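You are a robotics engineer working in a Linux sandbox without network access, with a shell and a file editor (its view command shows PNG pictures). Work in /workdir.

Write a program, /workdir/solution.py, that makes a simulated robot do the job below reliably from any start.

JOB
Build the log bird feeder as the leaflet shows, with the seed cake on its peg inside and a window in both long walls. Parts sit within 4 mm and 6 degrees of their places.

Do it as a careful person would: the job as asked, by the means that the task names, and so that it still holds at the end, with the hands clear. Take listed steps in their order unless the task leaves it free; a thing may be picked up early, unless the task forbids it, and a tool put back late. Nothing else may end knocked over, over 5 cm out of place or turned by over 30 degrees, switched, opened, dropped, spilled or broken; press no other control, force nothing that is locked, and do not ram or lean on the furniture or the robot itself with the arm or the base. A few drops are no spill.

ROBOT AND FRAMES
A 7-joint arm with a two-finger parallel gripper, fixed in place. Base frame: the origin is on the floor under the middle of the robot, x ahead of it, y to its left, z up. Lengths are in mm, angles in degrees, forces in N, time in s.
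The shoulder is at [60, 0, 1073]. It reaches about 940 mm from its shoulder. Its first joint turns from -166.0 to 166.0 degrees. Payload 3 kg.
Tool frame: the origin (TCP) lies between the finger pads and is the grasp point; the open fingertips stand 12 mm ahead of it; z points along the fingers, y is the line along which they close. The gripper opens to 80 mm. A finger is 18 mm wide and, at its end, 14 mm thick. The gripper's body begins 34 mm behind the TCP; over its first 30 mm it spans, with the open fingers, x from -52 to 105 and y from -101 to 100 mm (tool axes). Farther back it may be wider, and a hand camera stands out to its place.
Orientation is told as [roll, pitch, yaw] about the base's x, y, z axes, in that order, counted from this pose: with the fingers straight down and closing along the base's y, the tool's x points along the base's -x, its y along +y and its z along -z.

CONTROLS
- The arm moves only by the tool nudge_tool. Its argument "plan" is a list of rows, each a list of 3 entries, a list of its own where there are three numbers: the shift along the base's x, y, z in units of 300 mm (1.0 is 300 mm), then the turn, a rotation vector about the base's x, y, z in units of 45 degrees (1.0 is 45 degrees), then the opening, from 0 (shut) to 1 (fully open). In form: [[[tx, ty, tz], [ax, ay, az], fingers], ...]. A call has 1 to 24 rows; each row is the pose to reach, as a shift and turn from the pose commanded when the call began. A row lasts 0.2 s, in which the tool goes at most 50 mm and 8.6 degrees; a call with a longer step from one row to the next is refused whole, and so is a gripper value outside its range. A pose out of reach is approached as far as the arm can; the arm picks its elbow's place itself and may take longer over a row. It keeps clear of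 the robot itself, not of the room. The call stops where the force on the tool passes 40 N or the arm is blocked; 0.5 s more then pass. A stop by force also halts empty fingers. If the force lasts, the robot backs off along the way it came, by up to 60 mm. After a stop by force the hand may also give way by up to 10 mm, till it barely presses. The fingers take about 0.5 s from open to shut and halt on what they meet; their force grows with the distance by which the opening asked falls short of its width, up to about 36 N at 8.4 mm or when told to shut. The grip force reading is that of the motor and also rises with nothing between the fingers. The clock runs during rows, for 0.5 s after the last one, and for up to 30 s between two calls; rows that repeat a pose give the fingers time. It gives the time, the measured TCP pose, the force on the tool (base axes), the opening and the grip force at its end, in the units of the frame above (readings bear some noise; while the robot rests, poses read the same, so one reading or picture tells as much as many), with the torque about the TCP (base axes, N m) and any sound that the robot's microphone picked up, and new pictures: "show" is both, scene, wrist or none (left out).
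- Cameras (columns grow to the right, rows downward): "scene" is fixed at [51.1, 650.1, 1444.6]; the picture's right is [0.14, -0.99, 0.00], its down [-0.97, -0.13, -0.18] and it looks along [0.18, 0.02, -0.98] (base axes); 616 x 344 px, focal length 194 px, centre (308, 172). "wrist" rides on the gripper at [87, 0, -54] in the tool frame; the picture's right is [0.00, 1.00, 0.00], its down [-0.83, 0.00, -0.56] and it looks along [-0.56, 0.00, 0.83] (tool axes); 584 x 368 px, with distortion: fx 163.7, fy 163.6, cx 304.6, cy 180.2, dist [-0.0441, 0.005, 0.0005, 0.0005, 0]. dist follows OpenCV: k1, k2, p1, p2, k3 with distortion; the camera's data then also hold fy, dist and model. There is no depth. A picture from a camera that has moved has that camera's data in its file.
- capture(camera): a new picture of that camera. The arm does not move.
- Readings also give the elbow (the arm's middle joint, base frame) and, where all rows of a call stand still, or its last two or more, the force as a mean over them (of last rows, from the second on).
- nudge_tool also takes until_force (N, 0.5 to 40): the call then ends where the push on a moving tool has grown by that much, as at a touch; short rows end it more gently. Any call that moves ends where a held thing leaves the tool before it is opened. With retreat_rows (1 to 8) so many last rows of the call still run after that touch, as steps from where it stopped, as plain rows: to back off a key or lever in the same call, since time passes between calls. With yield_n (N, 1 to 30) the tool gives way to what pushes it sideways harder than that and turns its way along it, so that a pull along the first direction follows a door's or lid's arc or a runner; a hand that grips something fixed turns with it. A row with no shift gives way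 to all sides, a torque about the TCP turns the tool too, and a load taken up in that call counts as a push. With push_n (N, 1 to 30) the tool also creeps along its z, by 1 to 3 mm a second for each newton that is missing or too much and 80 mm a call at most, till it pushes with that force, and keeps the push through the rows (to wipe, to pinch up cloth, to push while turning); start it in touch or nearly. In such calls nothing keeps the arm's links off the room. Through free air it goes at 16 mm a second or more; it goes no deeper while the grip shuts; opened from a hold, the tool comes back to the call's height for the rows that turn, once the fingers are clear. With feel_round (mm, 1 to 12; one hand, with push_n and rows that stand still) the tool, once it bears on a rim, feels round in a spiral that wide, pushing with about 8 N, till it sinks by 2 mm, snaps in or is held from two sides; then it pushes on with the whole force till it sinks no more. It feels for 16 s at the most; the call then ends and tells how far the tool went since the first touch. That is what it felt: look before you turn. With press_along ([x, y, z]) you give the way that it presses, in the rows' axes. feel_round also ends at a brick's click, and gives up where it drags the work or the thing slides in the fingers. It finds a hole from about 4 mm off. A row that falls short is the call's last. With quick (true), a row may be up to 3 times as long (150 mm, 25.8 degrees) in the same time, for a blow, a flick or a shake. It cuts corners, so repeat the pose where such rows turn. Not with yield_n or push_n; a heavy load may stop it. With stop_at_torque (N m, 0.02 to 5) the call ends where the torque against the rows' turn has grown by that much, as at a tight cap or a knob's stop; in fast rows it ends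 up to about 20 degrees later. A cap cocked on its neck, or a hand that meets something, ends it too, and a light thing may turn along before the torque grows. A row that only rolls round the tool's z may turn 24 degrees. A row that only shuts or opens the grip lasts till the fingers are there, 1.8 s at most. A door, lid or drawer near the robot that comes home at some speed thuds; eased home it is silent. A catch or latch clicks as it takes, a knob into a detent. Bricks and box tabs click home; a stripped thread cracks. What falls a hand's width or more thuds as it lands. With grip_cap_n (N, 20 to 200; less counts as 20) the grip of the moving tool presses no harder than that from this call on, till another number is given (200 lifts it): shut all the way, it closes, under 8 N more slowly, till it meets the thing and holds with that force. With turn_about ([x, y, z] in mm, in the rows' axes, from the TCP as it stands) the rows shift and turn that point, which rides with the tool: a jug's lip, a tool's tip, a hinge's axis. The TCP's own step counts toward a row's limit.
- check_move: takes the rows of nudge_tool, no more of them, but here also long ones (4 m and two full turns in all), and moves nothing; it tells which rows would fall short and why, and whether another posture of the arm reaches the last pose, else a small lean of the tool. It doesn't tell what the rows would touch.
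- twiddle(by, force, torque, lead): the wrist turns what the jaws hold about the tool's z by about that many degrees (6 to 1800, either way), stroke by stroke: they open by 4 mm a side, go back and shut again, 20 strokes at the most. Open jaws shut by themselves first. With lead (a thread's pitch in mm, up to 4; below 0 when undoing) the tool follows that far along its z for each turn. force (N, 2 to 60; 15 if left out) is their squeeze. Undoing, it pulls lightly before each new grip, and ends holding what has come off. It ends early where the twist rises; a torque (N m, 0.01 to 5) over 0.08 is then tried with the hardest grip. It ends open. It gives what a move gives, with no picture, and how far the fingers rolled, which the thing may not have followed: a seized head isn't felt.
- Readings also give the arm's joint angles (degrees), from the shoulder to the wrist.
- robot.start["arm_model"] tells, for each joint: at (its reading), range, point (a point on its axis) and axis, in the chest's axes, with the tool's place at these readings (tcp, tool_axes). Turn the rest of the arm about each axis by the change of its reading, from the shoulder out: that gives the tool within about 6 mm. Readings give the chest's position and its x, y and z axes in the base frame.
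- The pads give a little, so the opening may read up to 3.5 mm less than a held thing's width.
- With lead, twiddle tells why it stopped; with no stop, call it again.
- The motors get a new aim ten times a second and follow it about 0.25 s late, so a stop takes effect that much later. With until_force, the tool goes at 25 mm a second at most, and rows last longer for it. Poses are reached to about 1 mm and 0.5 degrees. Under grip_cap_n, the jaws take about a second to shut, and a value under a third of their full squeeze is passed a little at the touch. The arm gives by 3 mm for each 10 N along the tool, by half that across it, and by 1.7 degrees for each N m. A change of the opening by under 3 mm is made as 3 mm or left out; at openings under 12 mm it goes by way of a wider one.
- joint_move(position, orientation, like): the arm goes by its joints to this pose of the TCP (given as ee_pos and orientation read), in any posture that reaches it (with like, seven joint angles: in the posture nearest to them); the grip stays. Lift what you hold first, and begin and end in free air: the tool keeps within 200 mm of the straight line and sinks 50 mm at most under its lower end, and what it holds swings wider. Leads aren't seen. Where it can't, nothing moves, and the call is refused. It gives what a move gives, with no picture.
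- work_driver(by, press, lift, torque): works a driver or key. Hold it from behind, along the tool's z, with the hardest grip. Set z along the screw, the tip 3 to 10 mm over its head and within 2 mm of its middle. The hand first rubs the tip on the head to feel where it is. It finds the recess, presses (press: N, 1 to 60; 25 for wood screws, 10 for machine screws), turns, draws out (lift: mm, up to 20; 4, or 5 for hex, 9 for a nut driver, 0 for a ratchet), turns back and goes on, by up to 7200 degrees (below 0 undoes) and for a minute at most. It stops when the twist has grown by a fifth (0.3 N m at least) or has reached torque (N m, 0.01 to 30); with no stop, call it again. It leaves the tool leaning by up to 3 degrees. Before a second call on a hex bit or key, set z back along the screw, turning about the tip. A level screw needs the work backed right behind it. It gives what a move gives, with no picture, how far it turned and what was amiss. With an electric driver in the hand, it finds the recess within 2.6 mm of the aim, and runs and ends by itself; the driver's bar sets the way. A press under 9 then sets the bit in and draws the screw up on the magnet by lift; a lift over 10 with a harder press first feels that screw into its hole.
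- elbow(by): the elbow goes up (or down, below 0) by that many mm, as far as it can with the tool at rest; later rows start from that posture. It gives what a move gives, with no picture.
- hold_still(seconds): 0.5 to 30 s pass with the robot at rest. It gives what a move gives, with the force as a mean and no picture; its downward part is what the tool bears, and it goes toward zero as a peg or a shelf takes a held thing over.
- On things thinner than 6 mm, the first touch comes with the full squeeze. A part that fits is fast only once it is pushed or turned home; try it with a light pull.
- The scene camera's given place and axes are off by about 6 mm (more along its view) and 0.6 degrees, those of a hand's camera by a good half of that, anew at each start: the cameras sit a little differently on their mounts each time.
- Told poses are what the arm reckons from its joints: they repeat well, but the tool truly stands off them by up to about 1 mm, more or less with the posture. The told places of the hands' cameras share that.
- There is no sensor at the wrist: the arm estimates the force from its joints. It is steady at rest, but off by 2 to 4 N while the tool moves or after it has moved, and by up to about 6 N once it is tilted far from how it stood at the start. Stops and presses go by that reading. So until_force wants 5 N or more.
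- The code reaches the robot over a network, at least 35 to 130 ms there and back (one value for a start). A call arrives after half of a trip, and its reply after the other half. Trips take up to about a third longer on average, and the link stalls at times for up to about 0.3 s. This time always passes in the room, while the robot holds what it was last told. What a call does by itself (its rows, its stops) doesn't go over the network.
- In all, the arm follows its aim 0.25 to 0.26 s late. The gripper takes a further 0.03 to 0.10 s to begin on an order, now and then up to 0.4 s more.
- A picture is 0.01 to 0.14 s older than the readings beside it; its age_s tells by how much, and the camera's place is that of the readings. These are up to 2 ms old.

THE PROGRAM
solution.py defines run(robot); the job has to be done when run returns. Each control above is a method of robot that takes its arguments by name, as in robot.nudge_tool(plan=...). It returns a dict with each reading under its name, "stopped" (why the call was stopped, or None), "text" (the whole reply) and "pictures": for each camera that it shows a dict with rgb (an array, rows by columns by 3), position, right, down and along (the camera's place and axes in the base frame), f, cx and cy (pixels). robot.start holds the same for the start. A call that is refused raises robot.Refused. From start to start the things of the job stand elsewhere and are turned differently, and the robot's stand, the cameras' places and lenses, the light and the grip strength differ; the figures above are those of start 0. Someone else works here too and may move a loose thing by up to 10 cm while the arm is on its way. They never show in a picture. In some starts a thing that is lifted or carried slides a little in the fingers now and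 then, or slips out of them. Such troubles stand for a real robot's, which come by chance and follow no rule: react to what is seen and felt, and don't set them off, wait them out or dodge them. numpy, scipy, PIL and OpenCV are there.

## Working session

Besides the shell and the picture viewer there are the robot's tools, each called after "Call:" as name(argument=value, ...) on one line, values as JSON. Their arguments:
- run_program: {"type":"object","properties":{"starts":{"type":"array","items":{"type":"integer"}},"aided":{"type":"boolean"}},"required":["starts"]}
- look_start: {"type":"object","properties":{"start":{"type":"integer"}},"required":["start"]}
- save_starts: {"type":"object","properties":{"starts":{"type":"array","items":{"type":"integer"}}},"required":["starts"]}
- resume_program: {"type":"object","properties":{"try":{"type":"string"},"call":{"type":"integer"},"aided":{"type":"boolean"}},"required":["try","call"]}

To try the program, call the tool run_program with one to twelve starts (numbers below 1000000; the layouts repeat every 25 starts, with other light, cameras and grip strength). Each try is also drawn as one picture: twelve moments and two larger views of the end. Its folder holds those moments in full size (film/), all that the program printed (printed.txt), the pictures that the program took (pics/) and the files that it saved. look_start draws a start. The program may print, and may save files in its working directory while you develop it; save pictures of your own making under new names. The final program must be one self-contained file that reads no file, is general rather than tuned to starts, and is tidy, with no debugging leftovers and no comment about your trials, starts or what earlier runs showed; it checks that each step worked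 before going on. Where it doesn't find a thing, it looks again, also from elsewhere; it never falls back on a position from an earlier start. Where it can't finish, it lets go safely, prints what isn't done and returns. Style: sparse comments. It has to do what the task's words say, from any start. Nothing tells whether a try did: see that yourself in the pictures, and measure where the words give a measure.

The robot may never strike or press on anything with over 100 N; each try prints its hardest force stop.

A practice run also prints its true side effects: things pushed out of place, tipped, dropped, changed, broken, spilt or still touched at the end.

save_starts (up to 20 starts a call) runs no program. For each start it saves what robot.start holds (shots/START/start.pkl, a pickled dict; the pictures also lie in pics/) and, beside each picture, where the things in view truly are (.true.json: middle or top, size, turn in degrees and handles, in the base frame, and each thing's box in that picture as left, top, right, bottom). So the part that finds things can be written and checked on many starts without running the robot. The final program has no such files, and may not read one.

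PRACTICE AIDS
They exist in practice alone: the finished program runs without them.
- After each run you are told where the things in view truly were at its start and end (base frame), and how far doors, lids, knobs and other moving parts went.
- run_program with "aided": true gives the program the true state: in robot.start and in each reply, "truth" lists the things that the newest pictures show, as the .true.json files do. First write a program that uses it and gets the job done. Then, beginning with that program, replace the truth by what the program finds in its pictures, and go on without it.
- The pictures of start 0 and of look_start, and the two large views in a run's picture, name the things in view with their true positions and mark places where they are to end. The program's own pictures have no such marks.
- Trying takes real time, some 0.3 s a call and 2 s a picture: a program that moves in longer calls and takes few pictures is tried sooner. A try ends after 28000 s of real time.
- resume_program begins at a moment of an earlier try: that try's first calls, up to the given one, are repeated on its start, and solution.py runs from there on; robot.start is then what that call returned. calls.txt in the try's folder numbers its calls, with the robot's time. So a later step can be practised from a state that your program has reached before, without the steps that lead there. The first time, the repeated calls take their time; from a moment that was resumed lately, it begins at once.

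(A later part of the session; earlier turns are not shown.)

View /workdir/w/a.png

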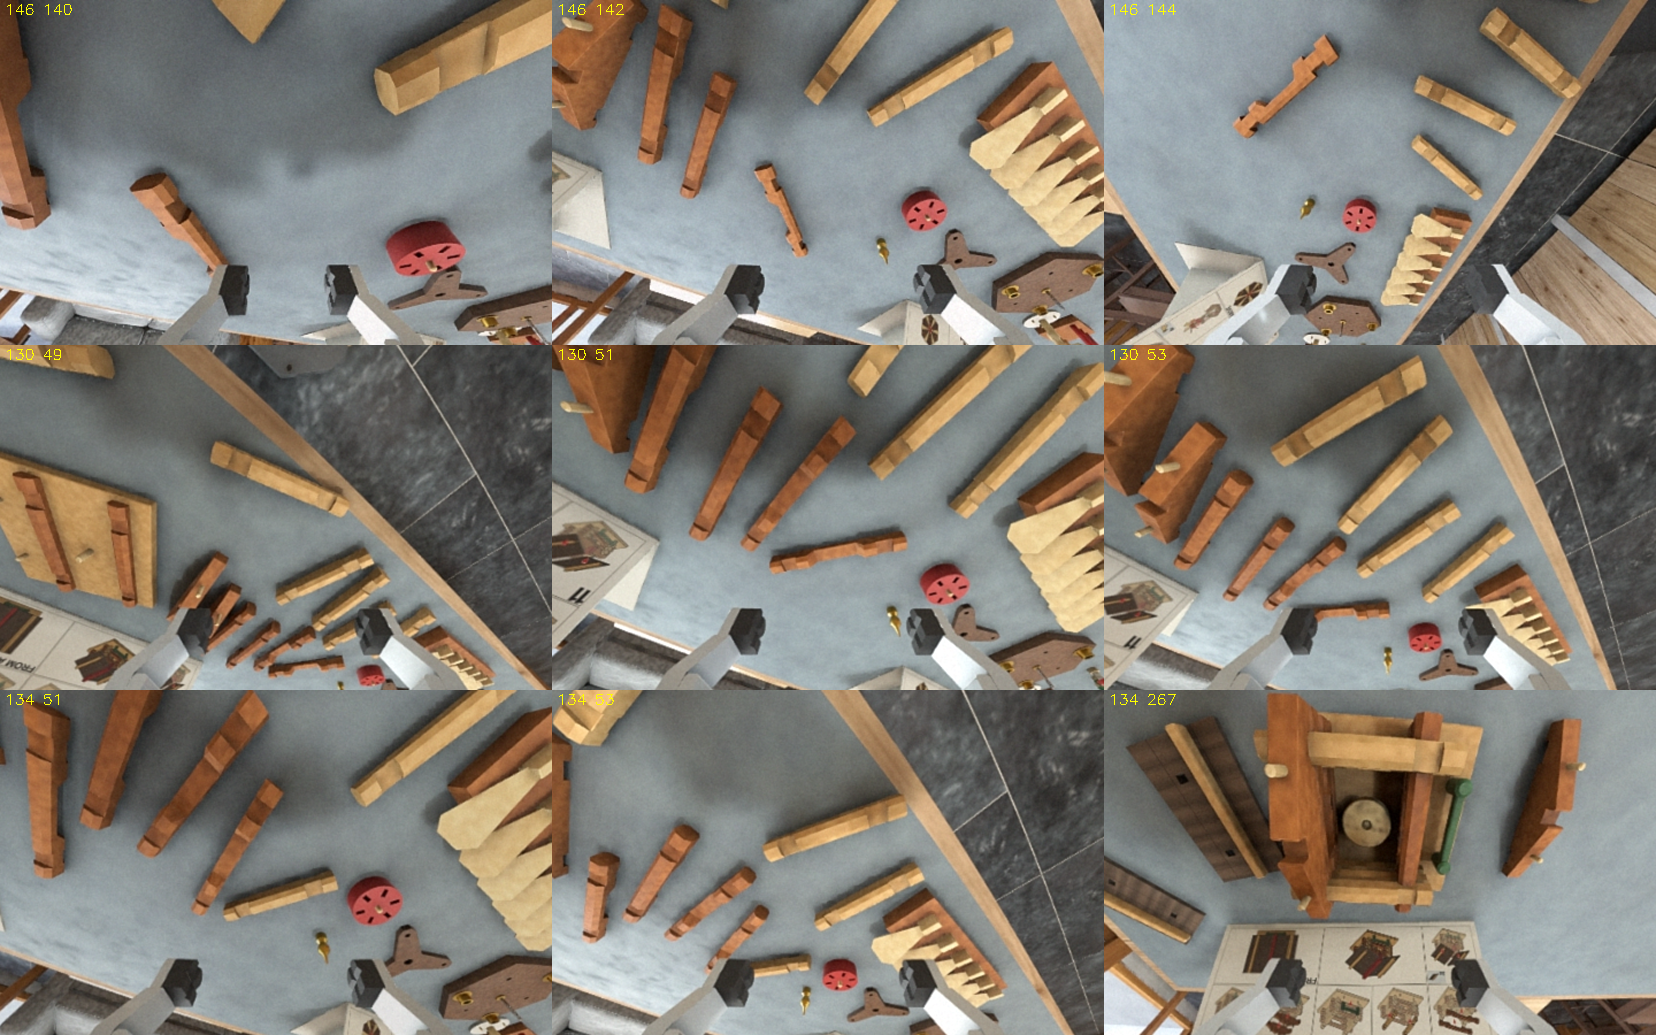

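```bash
cd /workdir; ls; ls src w; cat mk.sh; wc -l src/*; cat src/a_shapes.py
```

```text
__pycache__
mk.sh
pics
resume.txt
runs
shots
solution.py
src
start0
w
src:
a_shapes.py
b_vision.py
c_plan.py
d_arm.py
e_build.py

w:
a.png
arm0.py
b.pkl
b.png
b2.py
base.py
bund.py
c1.py
c2.py
c3.py
c4.py
c5.py
c6.py
c7.py
calls.py
det0.pkl
det1.pkl
det10.pkl
det11.pkl
det12.pkl
det13.pkl
det14.pkl
det15.pkl
det16.pkl
det17.pkl
det18.pkl
det19.pkl
det2.pkl
det20.pkl
det21.pkl
det22.pkl
det23.pkl
det24.pkl
det3.pkl
det5.pkl
det6.pkl
det7.pkl
det8.pkl
det9.pkl
dev.py
exp1.py
exp2.py
exp3.py
exp4.py
geo.py
h1.py
hooks.py
ins.py
leaf0.pkl
leaf1.pkl
leaf10.pkl
leaf11.pkl
leaf12.pkl
leaf13.pkl
leaf14.pkl
leaf15.pkl
leaf16.pkl
leaf17.pkl
leaf18.pkl
leaf19.pkl
leaf2.pkl
leaf20.pkl
leaf21.pkl
leaf22.pkl
leaf23.pkl
leaf24.pkl
leaf3.pkl
leaf5.pkl
leaf6.pkl
leaf7.pkl
leaf8.pkl
leaf9.pkl
m0.png
m1.png
m2.png
m3.png
m4.png
meas.py
mon.sh
mont.py
mos.py
mos2.py
o1.txt
o2.txt
pics.py
q.py
replay.py
sh.py
show.py
stats.py
sum.sh
t1.py
t2.py
t3.py
t4.py
t5.py
v1.py
v2.py
v3.py
v4.py
views.py
#!/bin/bash
cd /workdir; if [ "$1" = final ]; then cat src/[a-y]_*.py > solution.py; else cat src/[a-y]_*.py w/dev.py > solution.py; fi; python3 -m py_compile solution.py && wc -l solution.py
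  227 src/a_shapes.py
  473 src/b_vision.py
  240 src/c_plan.py
  102 src/d_arm.py
  422 src/e_build.py
 1464 total
"""Builds the log bird feeder in the leaflet's order, guided by the hand camera. Units: mm, degrees, N."""
import contextlib
import functools
import itertools
from collections import namedtuple

import cv2
import numpy as np
from scipy.optimize import least_squares
from scipy.spatial.transform import Rotation

X, Y, Z = np.eye(3)


# ---------------------------------------------------------------- poses

def shift(x=0.0, y=0.0, z=0.0):
    pose = np.eye(4)
    pose[:3, 3] = x, y, z
    return pose


def turn(axis, angle=1.0):
    pose = np.eye(4)
    pose[:3, :3] = Rotation.from_rotvec(np.asarray(axis, float) * angle, degrees=True).as_matrix()
    return pose


def inv(pose):
    out = np.eye(4)
    out[:3, :3] = pose[:3, :3].T
    out[:3, 3] = -pose[:3, 3] @ pose[:3, :3]
    return out


def apply(pose, points):
    return np.asarray(points, float) @ pose[:3, :3].T + pose[:3, 3]


def gap(start, goal):
    """Shift and rotation vector from one pose to another, in base axes."""
    rotvec = Rotation.from_matrix(goal[:3, :3] @ start[:3, :3].T).as_rotvec(degrees=True)
    return goal[:3, 3] - start[:3, 3], rotvec


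def moved(pose, step, rotvec=(0, 0, 0)):
    out = pose.copy()
    out[:3, :3] = turn(rotvec)[:3, :3] @ pose[:3, :3]
    out[:3, 3] += step
    return out


def norm(v):
    return np.linalg.norm(v, axis=-1)


def wrap(angle, period=360):
    return (angle + period / 2) % period - period / 2


def heading(v):
    return np.degrees(np.arctan2(v[1], v[0]))


# ---------------------------------------------------------------- solids, as lists of bounding planes

def plane(normal, point):
    normal = np.array(normal, float) / norm(normal)
    return [*normal, normal @ point]


def box(xs, ys, zs):
    return [side for axis, span in zip((X, Y, Z), (xs, ys, zs))
            for side in ([*-axis, -min(span)], [*axis, max(span)])]


def cone(x, y, zs, radius, top=None, sides=18, squash=1.0):
    lean, scale = 0 if top is None else (radius - top) / (zs[1] - zs[0]), np.array([1, squash, 1])
    ring = [np.array([np.cos(a), np.sin(a), 0]) for a in np.arange(sides) * 2 * np.pi / sides]
    return [[0, 0, -1, -zs[0]], [0, 0, 1, zs[1]]] + [plane(d / scale + lean * Z, d * scale * radius + (x, y, zs[0])) for d in ring]


def log_solids(length, notch, window=0, y=0.0, z=12.0, sides=(1, -1)):
    """An octagonal log with its axis at (y, z); `window` is the side that is cut out, 1 for the top."""
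    half, ys = length / 2, (y - 9, y + 9)
    bevels = [plane((0, a, b), (0, y + 4.5 * a, z + 12 * b)) for a in (1, -1) for b in (1, -1)]
    ramp = lambda d: [plane((-d * 13.4, 0, 7.2 * window), (d * 27, 0, z - 1.4 * window))]
    core = (z - 6 * window, z - 1.4 * window) if window else (z - 6 if -1 in sides else z - 1, z + 6)
    solids = [box((-half, half), ys, core)]
    for s in sides:
        zs = (z + 6 * s, z + 12 * s)
        solids += [box((d * (notch + 9.5), d * half), ys, zs) + bevels for d in (1, -1)]
        if s == window:
            solids += [box((0, d * (notch - 9.5)), ys, zs) + bevels + ramp(d) for d in (1, -1)]
            solids += [box((0, d * half), ys, (z - 1.4 * s, z + 6 * s)) + ramp(d) for d in (1, -1)]
        else:
            solids.append(box((9.5 - notch, notch - 9.5), ys, zs) + bevels)
    return solids


def feet(half, notch, width, depth):
    spans = ((-half, -notch - 9.8), (9.8 - notch, notch - 9.8), (notch + 9.8, half))
    return [box(xs, (-width, width), (0, depth)) for xs in spans]


class Shape:
    """A union of coloured convex solids, with sample points on its edges and faces."""

    def __init__(self, *groups, rings=(), spacing=3.0):
        self.solids = [np.array(s, float) for _, solids in groups for s in solids]
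        hues = [hue for hue, solids in groups for _ in solids]
        edges, faces, corners, skin = [], [], [], []
        for planes, hue in zip(self.solids, hues):
            ends = []
            for i, j, a, b in self.segments(planes):
                ends += [a, b]
                count = max(1, round(norm(b - a) / spacing))
                along = (b - a) / norm(b - a)
                points = a + np.outer((np.arange(count) + 0.5) / count, b - a)
                edges += [(p, along, planes[i, :3], planes[j, :3]) for p in points[self.creased(points, planes[i, :3], along)]]
            corners += ends
            faces += [(p, side[:3], hue) for side in planes for p in self.face_points(planes, side, np.array(ends), 7, 14)]
            skin += [self.face_points(planes, side, np.array(ends), spacing, 200) for side in planes]
        for centre, radius in rings:
            for a in np.arange(12) * np.pi / 6:
                out = np.array([np.cos(a), np.sin(a), 0])
                edges.append((centre + radius * out, np.cross(Z, out), Z, -out))
        self.points, self.along, self.left, self.right = (np.array(column) for column in zip(*edges))
        self.rounded = (self.left * self.right).sum(1) > 0.92
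        self.spots, self.normals, self.hues = (np.array(column) for column in zip(*faces))
        self.corners = np.unique(np.round(corners, 2), axis=0)
        self.skin = np.vstack(skin + [self.points, self.corners]).astype(np.float32)
        self.low, self.high = self.corners.min(0), self.corners.max(0)
        self.middle = (self.low + self.high) / 2
        self.radius = norm(self.corners - self.middle).max()

    @staticmethod
    def segments(planes):
        for i, j in itertools.combinations(range(len(planes)), 2):
            along = np.cross(planes[i, :3], planes[j, :3])
            if norm(along) < 1e-6:
                continue
            along /= norm(along)
            point = np.linalg.solve([planes[i, :3], planes[j, :3], along], [planes[i, 3], planes[j, 3], 0])
            room, rate = planes[:, 3] - planes[:, :3] @ point, planes[:, :3] @ along
            if (room[abs(rate) < 1e-9] < -1e-6).any():
                continue
            first, last = (room[rate < -1e-9] / rate[rate < -1e-9]).max(), (room[rate > 1e-9] / rate[rate > 1e-9]).min()
            if last - first > 0.4:
                yield i, j, point + first * along, point + last * along

    def creased(self, points, normal, along):
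        angles = (np.arange(48) + 0.5) * np.pi / 24
        circle = np.outer(np.cos(angles), normal) + np.outer(np.sin(angles), np.cross(along, normal))
        filled = (self.distance(points[:, None] + 0.15 * circle) < 1e-6).mean(1)
        return (abs(filled - 0.5) > 0.03) & (filled < 0.97)

    def face_points(self, planes, side, corners, spacing, most):
        corners = corners[abs(corners @ side[:3] - side[3]) < 1e-4]
        if len(corners) < 3:
            return np.zeros((0, 3))
        u = np.cross(side[:3], Y if abs(side[0]) > 0.9 else X)
        axes = np.array([u, np.cross(side[:3], u)]) / norm(u)
        flat = corners @ axes.T
        ticks = [a + (b - a) * (np.arange(n) + 0.5) / n
                 for a, b in zip(flat.min(0), flat.max(0)) for n in [int(np.clip((b - a) / spacing, 1, most))]]
        points = np.array(list(itertools.product(*ticks))) @ axes + side[:3] * side[3]
        points = points[(points @ planes[:, :3].T < planes[:, 3] + 1e-4).all(1)]
        return points[self.distance(points + 0.3 * side[:3]) > 0]

    def distance(self, points):
        """A lower bound of the distance to the shape; below zero inside it."""
        return np.min([(points @ planes[:, :3].T - planes[:, 3]).max(-1) for planes in self.solids], axis=0)

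    def hides(self, points, eye):
        hidden = np.zeros(len(points), bool)
        rays = eye - points
        rays[abs(rays) < 1e-9] = 1e-9
        a, b = (self.low - points) / rays, (self.high - points) / rays
        near = np.nonzero(np.maximum(np.minimum(a, b).max(1), 0) <= np.maximum(a, b).min(1) + 1e-6)[0]
        points, rays = points[near], rays[near] / norm(rays[near])[:, None]
        for planes in self.solids if len(near) else ():
            rate = rays @ planes[:, :3].T
            reach = (planes[:, 3] - 0.03 - points @ planes[:, :3].T) / np.where(abs(rate) < 1e-9, 1e-9, rate)
            enter, leave = np.where(rate < -1e-9, reach, -1e9).max(1), np.where(rate > -1e-9, reach, 1e9).min(1)
            hidden[near] |= (enter < leave) & (leave > 0.4)
        return hidden


# ---------------------------------------------------------------- the kit

PALE, BOARD, RUST, DARK, SEED, RED, GREEN, MAT, PAPER = range(9)
SLOPE = 24.0


def gable_solids():
    solids = feet(82.8, 58, 9, 6)
    for d in (1, -1):
        roof = [plane((d * np.tan(np.radians(SLOPE)), 0, 1), (d * 82.8, 0, 15.6))]
        solids += [box((0, d * 82.8), (-9, 9), (6, 35.6)) + roof, box((d * 7.6, d * 82.8), (-9, 9), (35.6, 60)) + roof]
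    return solids


def roof_solids():
    spans = ((-81.8, -48.35), (-39.65, 39.65), (48.35, 81.8))
    return ([box(xs, (-52.8, -20.4), (0, 6.5)) for xs in [(-81.8, 81.8)]] + [box(xs, (-20.4, -8.8), (0, 6.5)) for xs in spans]
            + [box((-81.8, 81.8), (-8.8, 52.8), (0, 6.5))])


# Each part has x along its length and its origin under its middle; the floor's is under the cake's peg.
SHAPES = {
    "floor": Shape((BOARD, [box((-90, 90), (-105, 75), (0, 14.9))]),
                   (RUST, [s for y in (44, -44) for s in log_solids(166, 58, y=y, z=16, sides=(1,))]),
                   (PALE, [cone(0, 0, (14.9, 34.5), 3.9)] + [cone(x, -88, (14.9, 26.7), 2.9) for x in (40, -40)])),
    "cake": Shape((SEED, [cone(0, 0, (0, 23.5), 24.8, sides=30)]), rings=[(z * Z, 5.3) for z in (0, 23.5)]),
    "pinched cake": Shape((SEED, [cone(0, 0, (0.3, 23.5), 24.8, sides=30, squash=0.88)]), rings=[(z * Z, 5.1) for z in (0, 23.5)]),
    "short log": Shape((PALE, log_solids(138, 44))),
    "notch-up log": Shape((RUST, log_solids(166, 58, window=1))),
    "notch-down log": Shape((RUST, log_solids(166, 58, window=-1))),
    "perch": Shape((GREEN, [s for x in (40, -40) for s in (cone(x, 0, (0, 31.8), 7.9), cone(x, 0, (31.8, 34.9), 7.9, 4.9))]
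                    + [box((-40, 40), (-4.8, 4.8), (18.6, 28.6))])),
    "gable": Shape((RUST, gable_solids()), (PALE, [cone(x, 0, (30, 47.6), 3) for x in (45, -45)])),
    "ridge": Shape((RED, feet(85.5, 44, 6.8, 7.6) + [box((-85.5, 85.5), (-6.8, 6.8), (7.6, 39.6))])),
    "roof half": Shape((DARK, roof_solids()), (PALE, [box((-81.3, 81.3), (11.3, 22.6), (6.5, 19.4))])),
    "leaflet": Shape((PAPER, [box((-210, 210), (0, 300), (5, 265))
                              + [plane((0, d * 3 ** 0.5, 1), (0, 150, 264.8)) for d in (1, -1)]]), spacing=4),
}
```

```bash
cd /workdir; cat src/b_vision.py
```

```text
# ---------------------------------------------------------------- pictures

CAMERA = np.array([86.6, 0, -53.7])
PADS = np.array([(4.4, 45.5, 1.6), (4.4, -45.5, 1.6)])
TONES = np.array([[0.267, 0.267, 0.267], [1, 0, -1], [1, -1, 0]], np.float32)


def finger_solids(width, pad=0.0):
    solids = []
    for d in (1, -1):
        inner = width / 2 - pad
        outer = width / 2 + pad
        solids.append(box((-9 - pad, 9 + pad), (d * inner, d * (outer + 14.5)), (-6.5 - pad, 12 + pad)))
        solids.append(box((-10 - pad, 10 + pad), (d * (inner + 4), d * (outer + 26.5)), (-36, -5))
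                      + [plane((0, d * 18, 11), (0, d * (outer + 15.5), -6))])
    return solids


class Blocker(Shape):
    """A shape that only ever stands in the way."""

    def __init__(self, solids, low, high):
        self.solids, self.low, self.high = [np.array(s, float) for s in solids], np.array(low), np.array(high)


class View:
    """A picture of the hand camera; `mount` holds the shared correction of the camera's place."""

    def __init__(self, picture, tool, width, mount):
        self.lens, self.mount = {k: v for k, v in picture.items() if k != "rgb"}, mount
        axes = np.array([picture[k] for k in ("right", "down", "along")]).T
        self.told = shift(*picture["position"])
        self.told[:3, :3] = Rotation.from_matrix(axes).as_matrix()
        self.tool = moved(tool, self.told[:3, 3] - apply(tool, CAMERA))
        self.image = cv2.GaussianBlur(picture["rgb"].astype(np.int16) * 64, (0, 0), 0.6)
        self.hand = Blocker(finger_solids(width, 1.5) + [box((-24, 24), (-110, 110), (-100, -33))],
                            (-25, -110, -100), (25, 110, 15))

    @property
    def pose(self):
        return self.told @ self.mount

    @property
    def eye(self):
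        return self.pose[:3, 3]

    def project(self, points):
        p = self.lens
        local = apply(inv(self.pose), points)
        depth = np.maximum(local[..., 2], 1e-3)
        x, y = np.clip(local[..., 0] / depth, -3, 3), np.clip(local[..., 1] / depth, -3, 3)
        k1, k2, p1, p2, k3 = p.get("dist", np.zeros(5))
        r2 = x * x + y * y
        scale = 1 + r2 * (k1 + r2 * (k2 + r2 * k3))
        return np.stack([(x * scale + 2 * p1 * x * y + p2 * (r2 + 2 * x * x)) * p["f"] + p["cx"],
                         (y * scale + p1 * (r2 + 2 * y * y) + 2 * p2 * x * y) * p.get("fy", p["f"]) + p["cy"]], -1)

    def framed(self, pixels, border=5):
        rows, columns = self.image.shape[:2]
        x, y = pixels[..., 0], pixels[..., 1]
        return (x > border) & (y > border) & (x < columns - 1 - border) & (y < rows - 1 - border)

    def sees(self, points, bodies=()):
        """Which points lie in the picture, hidden neither by the hand nor by the bodies."""
        seen = np.nonzero(self.framed(self.project(points)))[0]
        for shape, pose in [(self.hand, self.tool)] + [(b.shape, b.pose) for b in bodies]:
            back = inv(pose)
            seen = seen[~shape.hides(apply(back, points[seen]), apply(back, self.eye))]
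        return seen

    def colours(self, pixels, how=cv2.INTER_LINEAR):
        return cv2.remap(self.image, pixels.astype(np.float32), None, how) / np.float32(64)

    def overlook(self, points):
        """The colours at a grid of points, and how steeply they are seen; 0 where they aren't."""
        pixels, rays = self.project(points), self.eye - points
        fingertips = self.project(apply(self.tool, (11, 0, 14)))[1] - 4
        steepness = rays[..., 2] / np.sqrt(np.einsum("...a,...a", rays, rays))
        return self.colours(pixels), np.float32(steepness * (self.framed(pixels, 2) & (pixels[..., 1] < fingertips)))

    def edge_strength(self, pixels, normals, reach):
        """The picture's gradient across each edge point, in half pixels out to `reach`."""
        steps = np.arange(-np.ceil(reach) - 1, np.ceil(reach) + 1.1, 0.5)
        line = pixels[:, None] + steps[:, None] * normals[:, None]
        side = 0.8 * normals[:, None, ::-1] * (1, -1)
        profile = sum(self.colours(line + d * side, cv2.INTER_CUBIC) for d in (1, -1)) @ TONES.T / 2
        return steps[1:-1], norm(profile[:, 2:] - profile[:, :-2])

    def find_edges(self, pixels, normals, reach):
        steps, strength = self.edge_strength(pixels, normals, reach)
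        inner = strength[:, 1:-1]
        peaks = np.where((inner >= strength[:, :-2]) & (inner > strength[:, 2:]), inner, 0)
        best = (np.sqrt(peaks) * np.exp(-(steps[1:-1] / reach) ** 2)).argmax(1)
        rows = np.arange(len(best))
        a, b, c = (strength[rows, best + k] for k in range(3))
        return steps[best + 1] + 0.5 * np.clip(0.5 * (a - c) / np.minimum(a - 2 * b + c, -1e-6), -1, 1), peaks[rows, best]


class Part:
    def __init__(self, kind, pose):
        self.kind, self.pose, self.score = kind, pose, 0.0
        self.step = self.slot = None

    @property
    def shape(self):
        return SHAPES[self.kind]

    @property
    def middle(self):
        return apply(self.pose, self.shape.middle)

    @property
    def skin(self):
        return apply(self.pose, self.shape.skin)

    def near(self, others, margin=60):
        return [o for o in others if o is not self and norm(o.middle - self.middle) < o.shape.radius + self.shape.radius + margin]


def visible_edges(part, view, others):
    shape = part.shape
    towards = apply(inv(part.pose), view.eye) - shape.points
    outline = ((shape.left * towards).sum(1) > 0) != ((shape.right * towards).sum(1) > 0)
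    chosen = np.nonzero(outline | ~shape.rounded)[0]
    return chosen[view.sees(apply(part.pose, shape.points[chosen]), [part] + part.near(others))]


def edge_geometry(part, view, chosen):
    """Edge points, their pixels and normals in the picture, and pixels moved per mm along each base axis."""
    points = apply(part.pose, part.shape.points[chosen])
    pixels = view.project(points)
    rates = (view.project(points[:, None] + 0.05 * np.eye(3)) - pixels[:, None]) / 0.05
    along = np.einsum("na,nab->nb", part.shape.along[chosen] @ part.pose[:3, :3].T, rates)
    normals = along[:, ::-1] * (-1, 1) / (norm(along)[:, None] + 1e-9)
    return points, pixels, normals, np.einsum("nab,nb->na", rates, normals)


def edge_terms(part, view, chosen, reach):
    points, pixels, normals, rates = edge_geometry(part, view, chosen)
    error, strength = view.find_edges(pixels, normals, reach)
    weight = np.minimum(strength / 14, 1) ** 2 * np.maximum(1 - (error / reach) ** 2, 0) ** 2 / (1 + (error / (0.35 * reach)) ** 2)
    return points, rates, error, weight


def twist_rates(points, rates, centre):
    return np.hstack([rates, np.radians(np.cross(points - centre, rates))])


FLAT = np.array([20, 20, 1e-3, 1e-3, 1e-3, 20])


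def fit(parts, views, others=(), reaches=(4, 3, 2, 1.5), slack=FLAT, axes=np.eye(3)):
    """Moves the parts as one onto their edges in the pictures; `slack` is their freedom along and about `axes`."""
    basis = np.kron(np.eye(2), axes)
    stiffness = basis @ np.diag(1 / np.asarray(slack, float) ** 2) @ basis.T
    total = np.zeros(6)
    for i, reach in enumerate(reaches):
        if i == 0 or reach >= 3 and len(parts) == 1 or i == len(reaches) - 2:
            seen = [(part, view, visible_edges(part, view, [*parts, *others])) for part in parts for view in views]
        lhs, rhs, middle = stiffness.copy(), -stiffness @ total, parts[0].middle
        for part, view, chosen in seen:
            if len(chosen):
                points, rates, error, weight = edge_terms(part, view, chosen, reach)
                jacobian = twist_rates(points, rates, middle)
                lhs += jacobian.T @ (jacobian * weight[:, None])
                rhs += jacobian.T @ (weight * error)
        step = np.linalg.solve(lhs, rhs)
        total += step
        for part in parts:
            part.pose = shift(*middle + step[:3]) @ turn(step[3:]) @ shift(*-middle) @ part.pose


def locate_camera(views):
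    """A first guess of the camera's place on its mount, from where the dark pads of the open fingers show."""
    view, spots = views[0], []
    pads, brightest = apply(view.tool, PADS), np.max([v.image[..., 1] for v in views], axis=0)
    for x, y in view.project(pads).astype(int):
        window = brightest[y - 40:y + 40, x - 50:x + 50]
        _, _, stats, centres = cv2.connectedComponentsWithStats(np.uint8(window < 0.7 * window.min() + 0.3 * np.median(window)))
        spots.append(centres[1 + stats[1:, cv2.CC_STAT_AREA].argmax()] + (x - 50, y - 40))

    def misfit(place):
        view.mount[:3, 3] = place
        return (view.project(pads) - spots).ravel()

    misfit(least_squares(misfit, np.zeros(3)).x)


def calibrate(parts, views, table, reaches, stiffness=0.3):
    """Fits the camera's mount, the table's height and the parts lying on it together; returns that height."""
    mount, place = views[0].mount, shift(*views[0].mount[:3, 3])
    prior = np.repeat([stiffness, 20 + 10 * stiffness], 3)
    for i, reach in enumerate(reaches):
        if i % 2 == 0:
            seen = [(k, view, visible_edges(part, view, parts)) for k, part in enumerate(parts) for view in views
                    if norm(part.middle - view.eye) < 2.2 * (view.eye[2] - table)]
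        size = 7 + 3 * len(parts)
        lhs, rhs = np.eye(size) * 0.01, np.zeros(size)
        lhs[:6, :6] += np.diag(prior)
        rhs[:6] -= prior * np.concatenate(gap(place, mount))
        for k, view, chosen in seen:
            if len(chosen):
                points, rates, error, weight = edge_terms(parts[k], view, chosen, reach)
                camera = -twist_rates(points, rates, view.eye) @ np.kron(np.eye(2), view.pose[:3, :3])
                jacobian = np.hstack([camera, twist_rates(points, rates, parts[k].middle)[:, [2, 0, 1, 5]]])
                index = np.r_[:7, 7 + 3 * k:10 + 3 * k]
                lhs[np.ix_(index, index)] += jacobian.T @ (jacobian * weight[:, None])
                rhs[index] += jacobian.T @ (weight * error)
        step = np.linalg.solve(lhs, rhs)
        mount[:] = mount @ shift(*step[:3]) @ turn(step[3:6])
        table += step[6]
        for part, (dx, dy, yaw) in zip(parts, step[7:].reshape(-1, 3)):
            middle = part.middle
            part.pose = shift(*middle + (dx, dy, step[6])) @ turn(Z, yaw) @ shift(*-middle) @ part.pose
    return table


# ---------------------------------------------------------------- finding parts

# Hue and its tolerance, then the ranges of saturation and of brightness, all relative to the table's mat.
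HUES = {PALE: (57, 9, (0.33, 1.2), (-0.5, 1)), BOARD: (56, 9, (0.36, 1.2), (-0.6, 0.6)), RUST: (42, 9, (0.42, 1.6), (-1.6, 0.35)),
        DARK: (42, 20, (0.15, 0.5), (-1.5, -0.1)), SEED: (66, 10, (0.22, 0.8), (-0.3, 1)), RED: (4, 18, (0.5, 3), (-2.5, 0)),
        GREEN: (130, 35, (0.25, 2), (-2, 0.2)), MAT: (0, 1e4, (-1, 0.03), (-1, 1)), PAPER: (50, 25, (0.14, 0.3), (0, 1))}
CELL = 3.0


def tint(rgb, mat):
    logs = np.log(np.maximum(rgb, 4) / mat).astype(np.float32)
    red, blue = logs[..., 0] - logs[..., 1], logs[..., 2] - logs[..., 1]
    return np.degrees(np.arctan2(-blue, red)), np.hypot(red, blue), logs[..., 1]


def likeness(tints, hue):
    angle, saturation, brightness = tints
    centre, spread, (dull, vivid), (dim, bright) = HUES[hue]
    outside = (np.maximum(np.maximum(dull - saturation, saturation - vivid), 0) / 0.07) ** 2
    outside += (np.maximum(np.maximum(dim - brightness, brightness - bright), 0) / 0.2) ** 2
    return np.exp(-outside - (wrap(angle - centre) / spread) ** 4 / 2)


def resting(kind, roll):
    """The part's pose when it lies at the origin, rolled about its length."""
    pose = turn(X, roll)
    corners = apply(pose, SHAPES[kind].corners)
    middle = apply(pose, SHAPES[kind].middle)
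    return shift(-middle[0], -middle[1], -corners[:, 2].min()) @ pose


def grid(low, high, height, cell):
    x, y = np.meshgrid(*(np.arange(a, b, cell) for a, b in zip(low, high)))
    return np.dstack([x, y, np.full(x.shape, height)])


class Mosaic:
    """The table from above, put together from the views that look at each spot most steeply."""

    def __init__(self, views, low, high, height, cell=CELL):
        self.low, self.cell, self.points = np.array(low, float), cell, grid(low, high, height, cell)
        self.rgb, self.steepness = np.zeros(self.points.shape, np.float32), np.zeros(self.points.shape[:2], np.float32)
        total = self.steepness + np.float32(1e-20)
        for view in views:
            rows, columns = self.cells(view.eye + np.outer((-1.7, 1.7), X + Y) * (view.eye[2] - height))
            window = np.s_[rows[0]:rows[1] + 1, columns[0]:columns[1] + 1]
            rgb, steepness = view.overlook(self.points[window])
            weight = steepness ** 14
            self.rgb[window] += rgb * weight[..., None]
            total[window] += weight
            self.steepness[window] = np.maximum(self.steepness[window], steepness)
        self.rgb /= total[..., None]

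    def covered(self, parts, margin):
        """The cells within `margin` of the parts' outlines."""
        mask = np.zeros(self.rgb.shape[:2], np.uint8)
        for part in parts:
            corners = (apply(part.pose, part.shape.corners)[:, :2] - self.low) / self.cell
            cv2.fillConvexPoly(mask, cv2.convexHull(np.round(corners * 16).astype(np.int32)), 1, shift=4)
        return cv2.distanceTransform(1 - mask, cv2.DIST_L2, 5) <= margin / self.cell

    def cells(self, points):
        index = np.round((np.asarray(points)[..., :2] - self.low) / self.cell).astype(int)
        return np.clip(index[..., 1], 0, len(self.rgb) - 1), np.clip(index[..., 0], 0, self.rgb.shape[1] - 1)


def footprint_kernels(shape, pose):
    """For each colour of the part's top, a kernel that rewards it inside and punishes it around."""
    half = int(shape.radius / CELL) + 5
    top = np.full((2 * half + 1,) * 2, -1)
    spots = apply(pose, shape.spots)
    upward = np.nonzero(shape.normals @ pose[2, :3] > 0.3)[0]
    for k in upward[np.argsort(spots[upward, 2])]:
        column, row = np.round(spots[k, :2] / CELL).astype(int) + half
        top[row - 1:row + 2, column - 1:column + 2] = shape.hues[k]
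    outline = cv2.convexHull(np.round((apply(pose, shape.corners)[:, :2] / CELL + half) * 16).astype(np.int32))
    body = cv2.fillConvexPoly(np.zeros(top.shape, np.uint8), outline, 1, shift=4)
    ring = (cv2.dilate(body, np.ones((7, 7))) - cv2.dilate(body, np.ones((3, 3)))).astype(np.float32)
    ring[:, ~body.any(0)] *= body.sum(1).max() / body.sum(0).max() / 2 + 0.5
    kernels = {hue: ((top == hue) & (body > 0)).astype(np.float32) for hue in set(top[body > 0]) - {-1}}
    kernels = {hue: k for hue, k in kernels.items() if k.sum() > 0.08 * body.sum()}
    main = max(kernels, key=lambda hue: kernels[hue].sum())
    kernels = {hue: k / k.sum() / len(kernels) for hue, k in kernels.items()}
    kernels[main] -= 0.7 * ring / ring.sum()
    return kernels


def best_matches(mosaic, maps, kernels, yaws, count, apart, least=0.3):
    best, best_yaw = np.full(mosaic.rgb.shape[:2], -1, np.float32), np.zeros(mosaic.rgb.shape[:2])
    for yaw in yaws:
        score = 0
        for hue, kernel in kernels.items():
            spin = cv2.getRotationMatrix2D((len(kernel) // 2,) * 2, -float(yaw), 1)
            score = score + cv2.filter2D(maps[hue], -1, cv2.warpAffine(kernel, spin, kernel.shape), borderType=cv2.BORDER_CONSTANT)
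        best_yaw[score > best] = yaw
        best = np.maximum(best, score)
    for _ in range(count):
        cell = np.unravel_index(best.argmax(), best.shape)
        if best[cell] < least:
            return
        yield mosaic.points[cell][:2], best_yaw[cell]
        offset = (mosaic.points - mosaic.points[cell]) @ turn(Z, best_yaw[cell])[:3, :3]
        best[(abs(offset[..., 0]) < apart[0]) & (abs(offset[..., 1]) < apart[1])] = -1


def evidence(part, views, others, mat):
    """From 0 to 1: the share of edges found in the least supported direction, times the share of right colour."""
    found, expected, colour = np.zeros((3, 3)), np.eye(3) * 1e-3, []
    for view in views:
        chosen = visible_edges(part, view, others)
        if len(chosen) < 10:
            continue
        points, pixels, normals, rates = edge_geometry(part, view, chosen)
        error, strength = view.find_edges(pixels, normals, 2)
        jacobian = twist_rates(points, rates, part.middle)[:, [0, 1, 5 if part.kind != "cake" else 2]]
        jacobian /= np.median(norm(rates))
        expected += jacobian.T @ jacobian
        found += jacobian.T @ (jacobian * (np.clip(strength / 4 - 0.5, 0, 1) * np.exp(-(error / 0.9) ** 2))[:, None])
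        spots = apply(part.pose, part.shape.spots)
        towards = view.eye - spots
        facing = np.nonzero((part.shape.normals @ part.pose[:3, :3].T * towards).sum(1) > 0.4 * norm(towards))[0]
        facing = facing[view.sees(spots[facing], [part] + part.near(others))]
        if len(facing):
            tints = tint(view.colours(view.project(spots[facing])[None])[0], mat)
            colour += [likeness(tints, hue)[part.shape.hues[facing] == hue] for hue in set(part.shape.hues[facing])]
    if not colour:
        return 0.0
    shares = np.linalg.eigvals(np.linalg.solve(expected, found)).real
    return float((shares.min() + shares.mean()) / 2 * np.concatenate(colour).mean())


def nearest_views(views, point, count):
    views = [v for v in views if len(v.sees(point + 20 * np.array([X, -X, Y, -Y]))) > 2]
    return sorted(views, key=lambda v: norm(v.eye - point))[:count]


def overlap(a, b):
    return bool(a.near([b], 0)) and (b.shape.distance(apply(inv(b.pose) @ a.pose, a.shape.spots)) < 1.5).mean() > 0.08


def settle(part, views, others, mat, coarse=4):
    """Fits a part that lies on the table to the nearest views and scores it."""
    close = nearest_views(views, part.middle, 3)
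    scale = max([1] + [300 / norm(v.eye - part.middle) for v in close])
    fit([part], close, others, (coarse * scale, 0.75 * coarse * scale, 3, 2, 1.5))
    part.score = evidence(part, close, others, mat)
    return part


def guesses(family, spot, yaw, table):
    for kind, roll in family:
        for flip in (0, 180) if kind in ("floor", "roof half") or roll == 90 else (0,):
            yield Part(kind, shift(spot[0], spot[1], table) @ turn(Z, yaw + flip) @ resting(kind, roll))


def identify(part, family, views, others, table, mat):
    """The member of the family that fits best where this part lies."""
    tried = [settle(p, views, others, mat, 3) for p in guesses(family, part.middle, heading(part.pose[:, 0]), table)]
    return max(tried, key=lambda p: p.score)


def detect(family, count, views, low, high, table, mat, known=(), least=0.2):
    """Finds up to `count` parts on the table; a family lists look-alikes as (kind, roll)."""
    found = []
    for kind, roll in family:
        shape, rest = SHAPES[kind], resting(kind, roll)
        extent = np.ptp(apply(rest, shape.corners), axis=0)
        mosaic = Mosaic(views, low, high, table + (10 if kind == "roof half" else min(0.7 * extent[2], 24)))
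        kernels, tints, unclaimed = footprint_kernels(shape, rest), tint(mosaic.rgb, mat), ~mosaic.covered(known, 3)
        maps = {hue: likeness(tints, hue) * unclaimed for hue in kernels}
        yaws = [0] if (kind, roll) == ("cake", 0) else np.arange(0, 360 if kind in ("floor", "roof half") or roll == 90 else 180, 4)
        for spot, yaw in best_matches(mosaic, maps, kernels, yaws, 2 * count + 2, extent * (0.5, 0.8, 0)):
            found += [settle(p, views, known, mat) for p in guesses([(kind, roll)], spot, yaw, table)]
    chosen = []
    for part in sorted(found, key=lambda p: -p.score):
        if part.score > least / 2 and not any(overlap(part, p) or overlap(p, part) for p in chosen + list(known)):
            chosen.append(part)
    for k, part in enumerate(chosen):
        chosen[k] = identify(part, family, views, chosen[:k] + chosen[k + 1:] + list(known), table, mat)
    return sorted((p for p in chosen if p.score > least), key=lambda p: -p.score)[:count]


def find_leaflet(views, low, high, table, mat, facing):
    """The leaflet, in a list; it stands like a tent and is found by its lower edge on the mat."""
    mosaic = Mosaic(views, low, high, table + 5)
    maps = {hue: likeness(tint(mosaic.rgb, mat), hue) for hue in (PAPER, MAT)}
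    x, y = np.meshgrid(*[np.arange(-80, 81) * CELL] * 2)
    sheet = (abs(x) < 210) & (y > 0) & (y < 40)
    around = (abs(x) < 235) & (y > -20) & (y < 40) & ~sheet
    sheet, around = np.float32(sheet / sheet.sum()), np.float32(around / around.sum())
    kernels = {PAPER: sheet - around, MAT: around - sheet}
    for spot, yaw in best_matches(mosaic, maps, kernels, facing - 90 + np.arange(-60, 61, 2), 1, (0, 0), 0.8):
        leaflet = Part("leaflet", shift(*spot, table) @ turn(Z, yaw))
        fit([leaflet], sorted(views, key=lambda v: norm(v.eye - leaflet.pose[:3, 3]))[:5], reaches=(6, 4, 3, 2))
        return [leaflet]
    return []


class Ground:
    """The extent of the mat, and points that outline unknown things on it."""

    def __init__(self, views, low, high, table, mat, known):
        self.mosaic = Mosaic(views, low, high, table, 6.0)
        claimed = np.any([self.mosaic.covered([p], np.clip(0.6 * p.shape.high[2], 12, 30)) for p in known], axis=0)
        bare = (likeness(tint(self.mosaic.rgb, mat), MAT) > 0.5) & (self.mosaic.steepness > 0.6)
        _, labels = cv2.connectedComponents(cv2.erode(np.uint8(bare), np.ones((3, 3))))
        beside = labels[self.mosaic.covered(known[:1], 60) & (labels > 0)]
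        outline = cv2.convexHull(cv2.findNonZero(np.uint8(labels == np.bincount(beside, minlength=2).argmax())))
        self.mat = cv2.fillConvexPoly(np.zeros_like(labels, np.uint8), outline, 1) > 0
        heights, misfits = np.r_[8:80:8, 80:280:20], []
        solid = unknown = self.mat & ~claimed
        for height in heights:
            rgb, steepness = map(np.array, zip(*(view.overlook(np.resize(self.mosaic.points[solid] + height * Z, (solid.sum() // 500 + 1, 500, 3)))
                                                 for view in views)))
            rgb, seen = rgb.reshape(len(views), -1, 3)[:, :solid.sum()], steepness.reshape(len(views), -1)[:, :solid.sum()] > 0.45
            colours, spread, filled = np.log(rgb + 10), np.full(solid.shape, 0.4), solid.copy()
            colours -= (colours * seen[..., None]).sum(0) / (seen.sum(0)[..., None] + 1e-6)
            spread[solid] = np.minimum(((norm(colours) * seen).sum(0) + 0.05) / np.maximum(seen.sum(0) - 1, 0.1), 0.4)
            filled[solid] = ~((likeness(tint(rgb, mat), MAT) > 0.5) & seen).any(0)
            solid, unknown = filled, filled if height == heights[0] else unknown
            misfits.append(np.where(solid, cv2.blur(spread * unknown, (7, 7)), np.inf))
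        tops = cv2.dilate(np.float32(heights[np.argmin(misfits, axis=0)] * unknown), np.ones((3, 3)))
        self.clutter = self.mosaic.points[unknown] + np.outer(tops[unknown] + 8, Z)

    def holds(self, points):
        return self.mat[self.mosaic.cells(points)].all(-1)


def warmth(rgb, mat):
    red, _, blue = np.moveaxis(rgb / mat, -1, 0)
    return (red - blue) / (red + 0.16)


def table_height(views, low, high, mat):
    """The height at which the views agree best on the wooden things."""
    def agreement(height):
        rgb, steepness = map(np.array, zip(*(view.overlook(grid(low, high, height, 8.0)) for view in views)))
        seen = steepness > 0.6
        warm = np.clip(warmth(rgb, mat) - 0.23, 0, 0.2) * seen
        pairs = warm.sum(0) ** 2 - (warm ** 2).sum(0)
        return pairs.sum() / (((warm ** 2).sum(0) * (seen.sum(0) - 1)).sum() + 1e-6)

    rough = max(np.arange(560, views[0].eye[2] - 150, 20), key=agreement)
    return max(rough + np.arange(-16, 17, 2), key=agreement) - 10


def find_table(views, low, high):
    """The table's height and the colour of its grey mat; the hand's white body shows the light's colour."""
    grey = np.median([view.image[-8:, 250:350] for view in views], axis=(0, 1, 2)) / 64 * (0.68, 0.73, 0.76)
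    table = table_height(views, low, high, grey)
    mosaic = Mosaic(views, low, high, table, 6.0)
    around = cv2.blur(np.float32(warmth(mosaic.rgb, grey) > 0.33), (20, 20)) > 0.15
    plain = np.vstack([mosaic.rgb[around & (tint(mosaic.rgb, grey)[1] < 0.1) & (mosaic.steepness > 0.6)], grey])
    return table, np.median(plain[plain[:, 1] >= np.percentile(plain[:, 1], 35)], axis=0)
```

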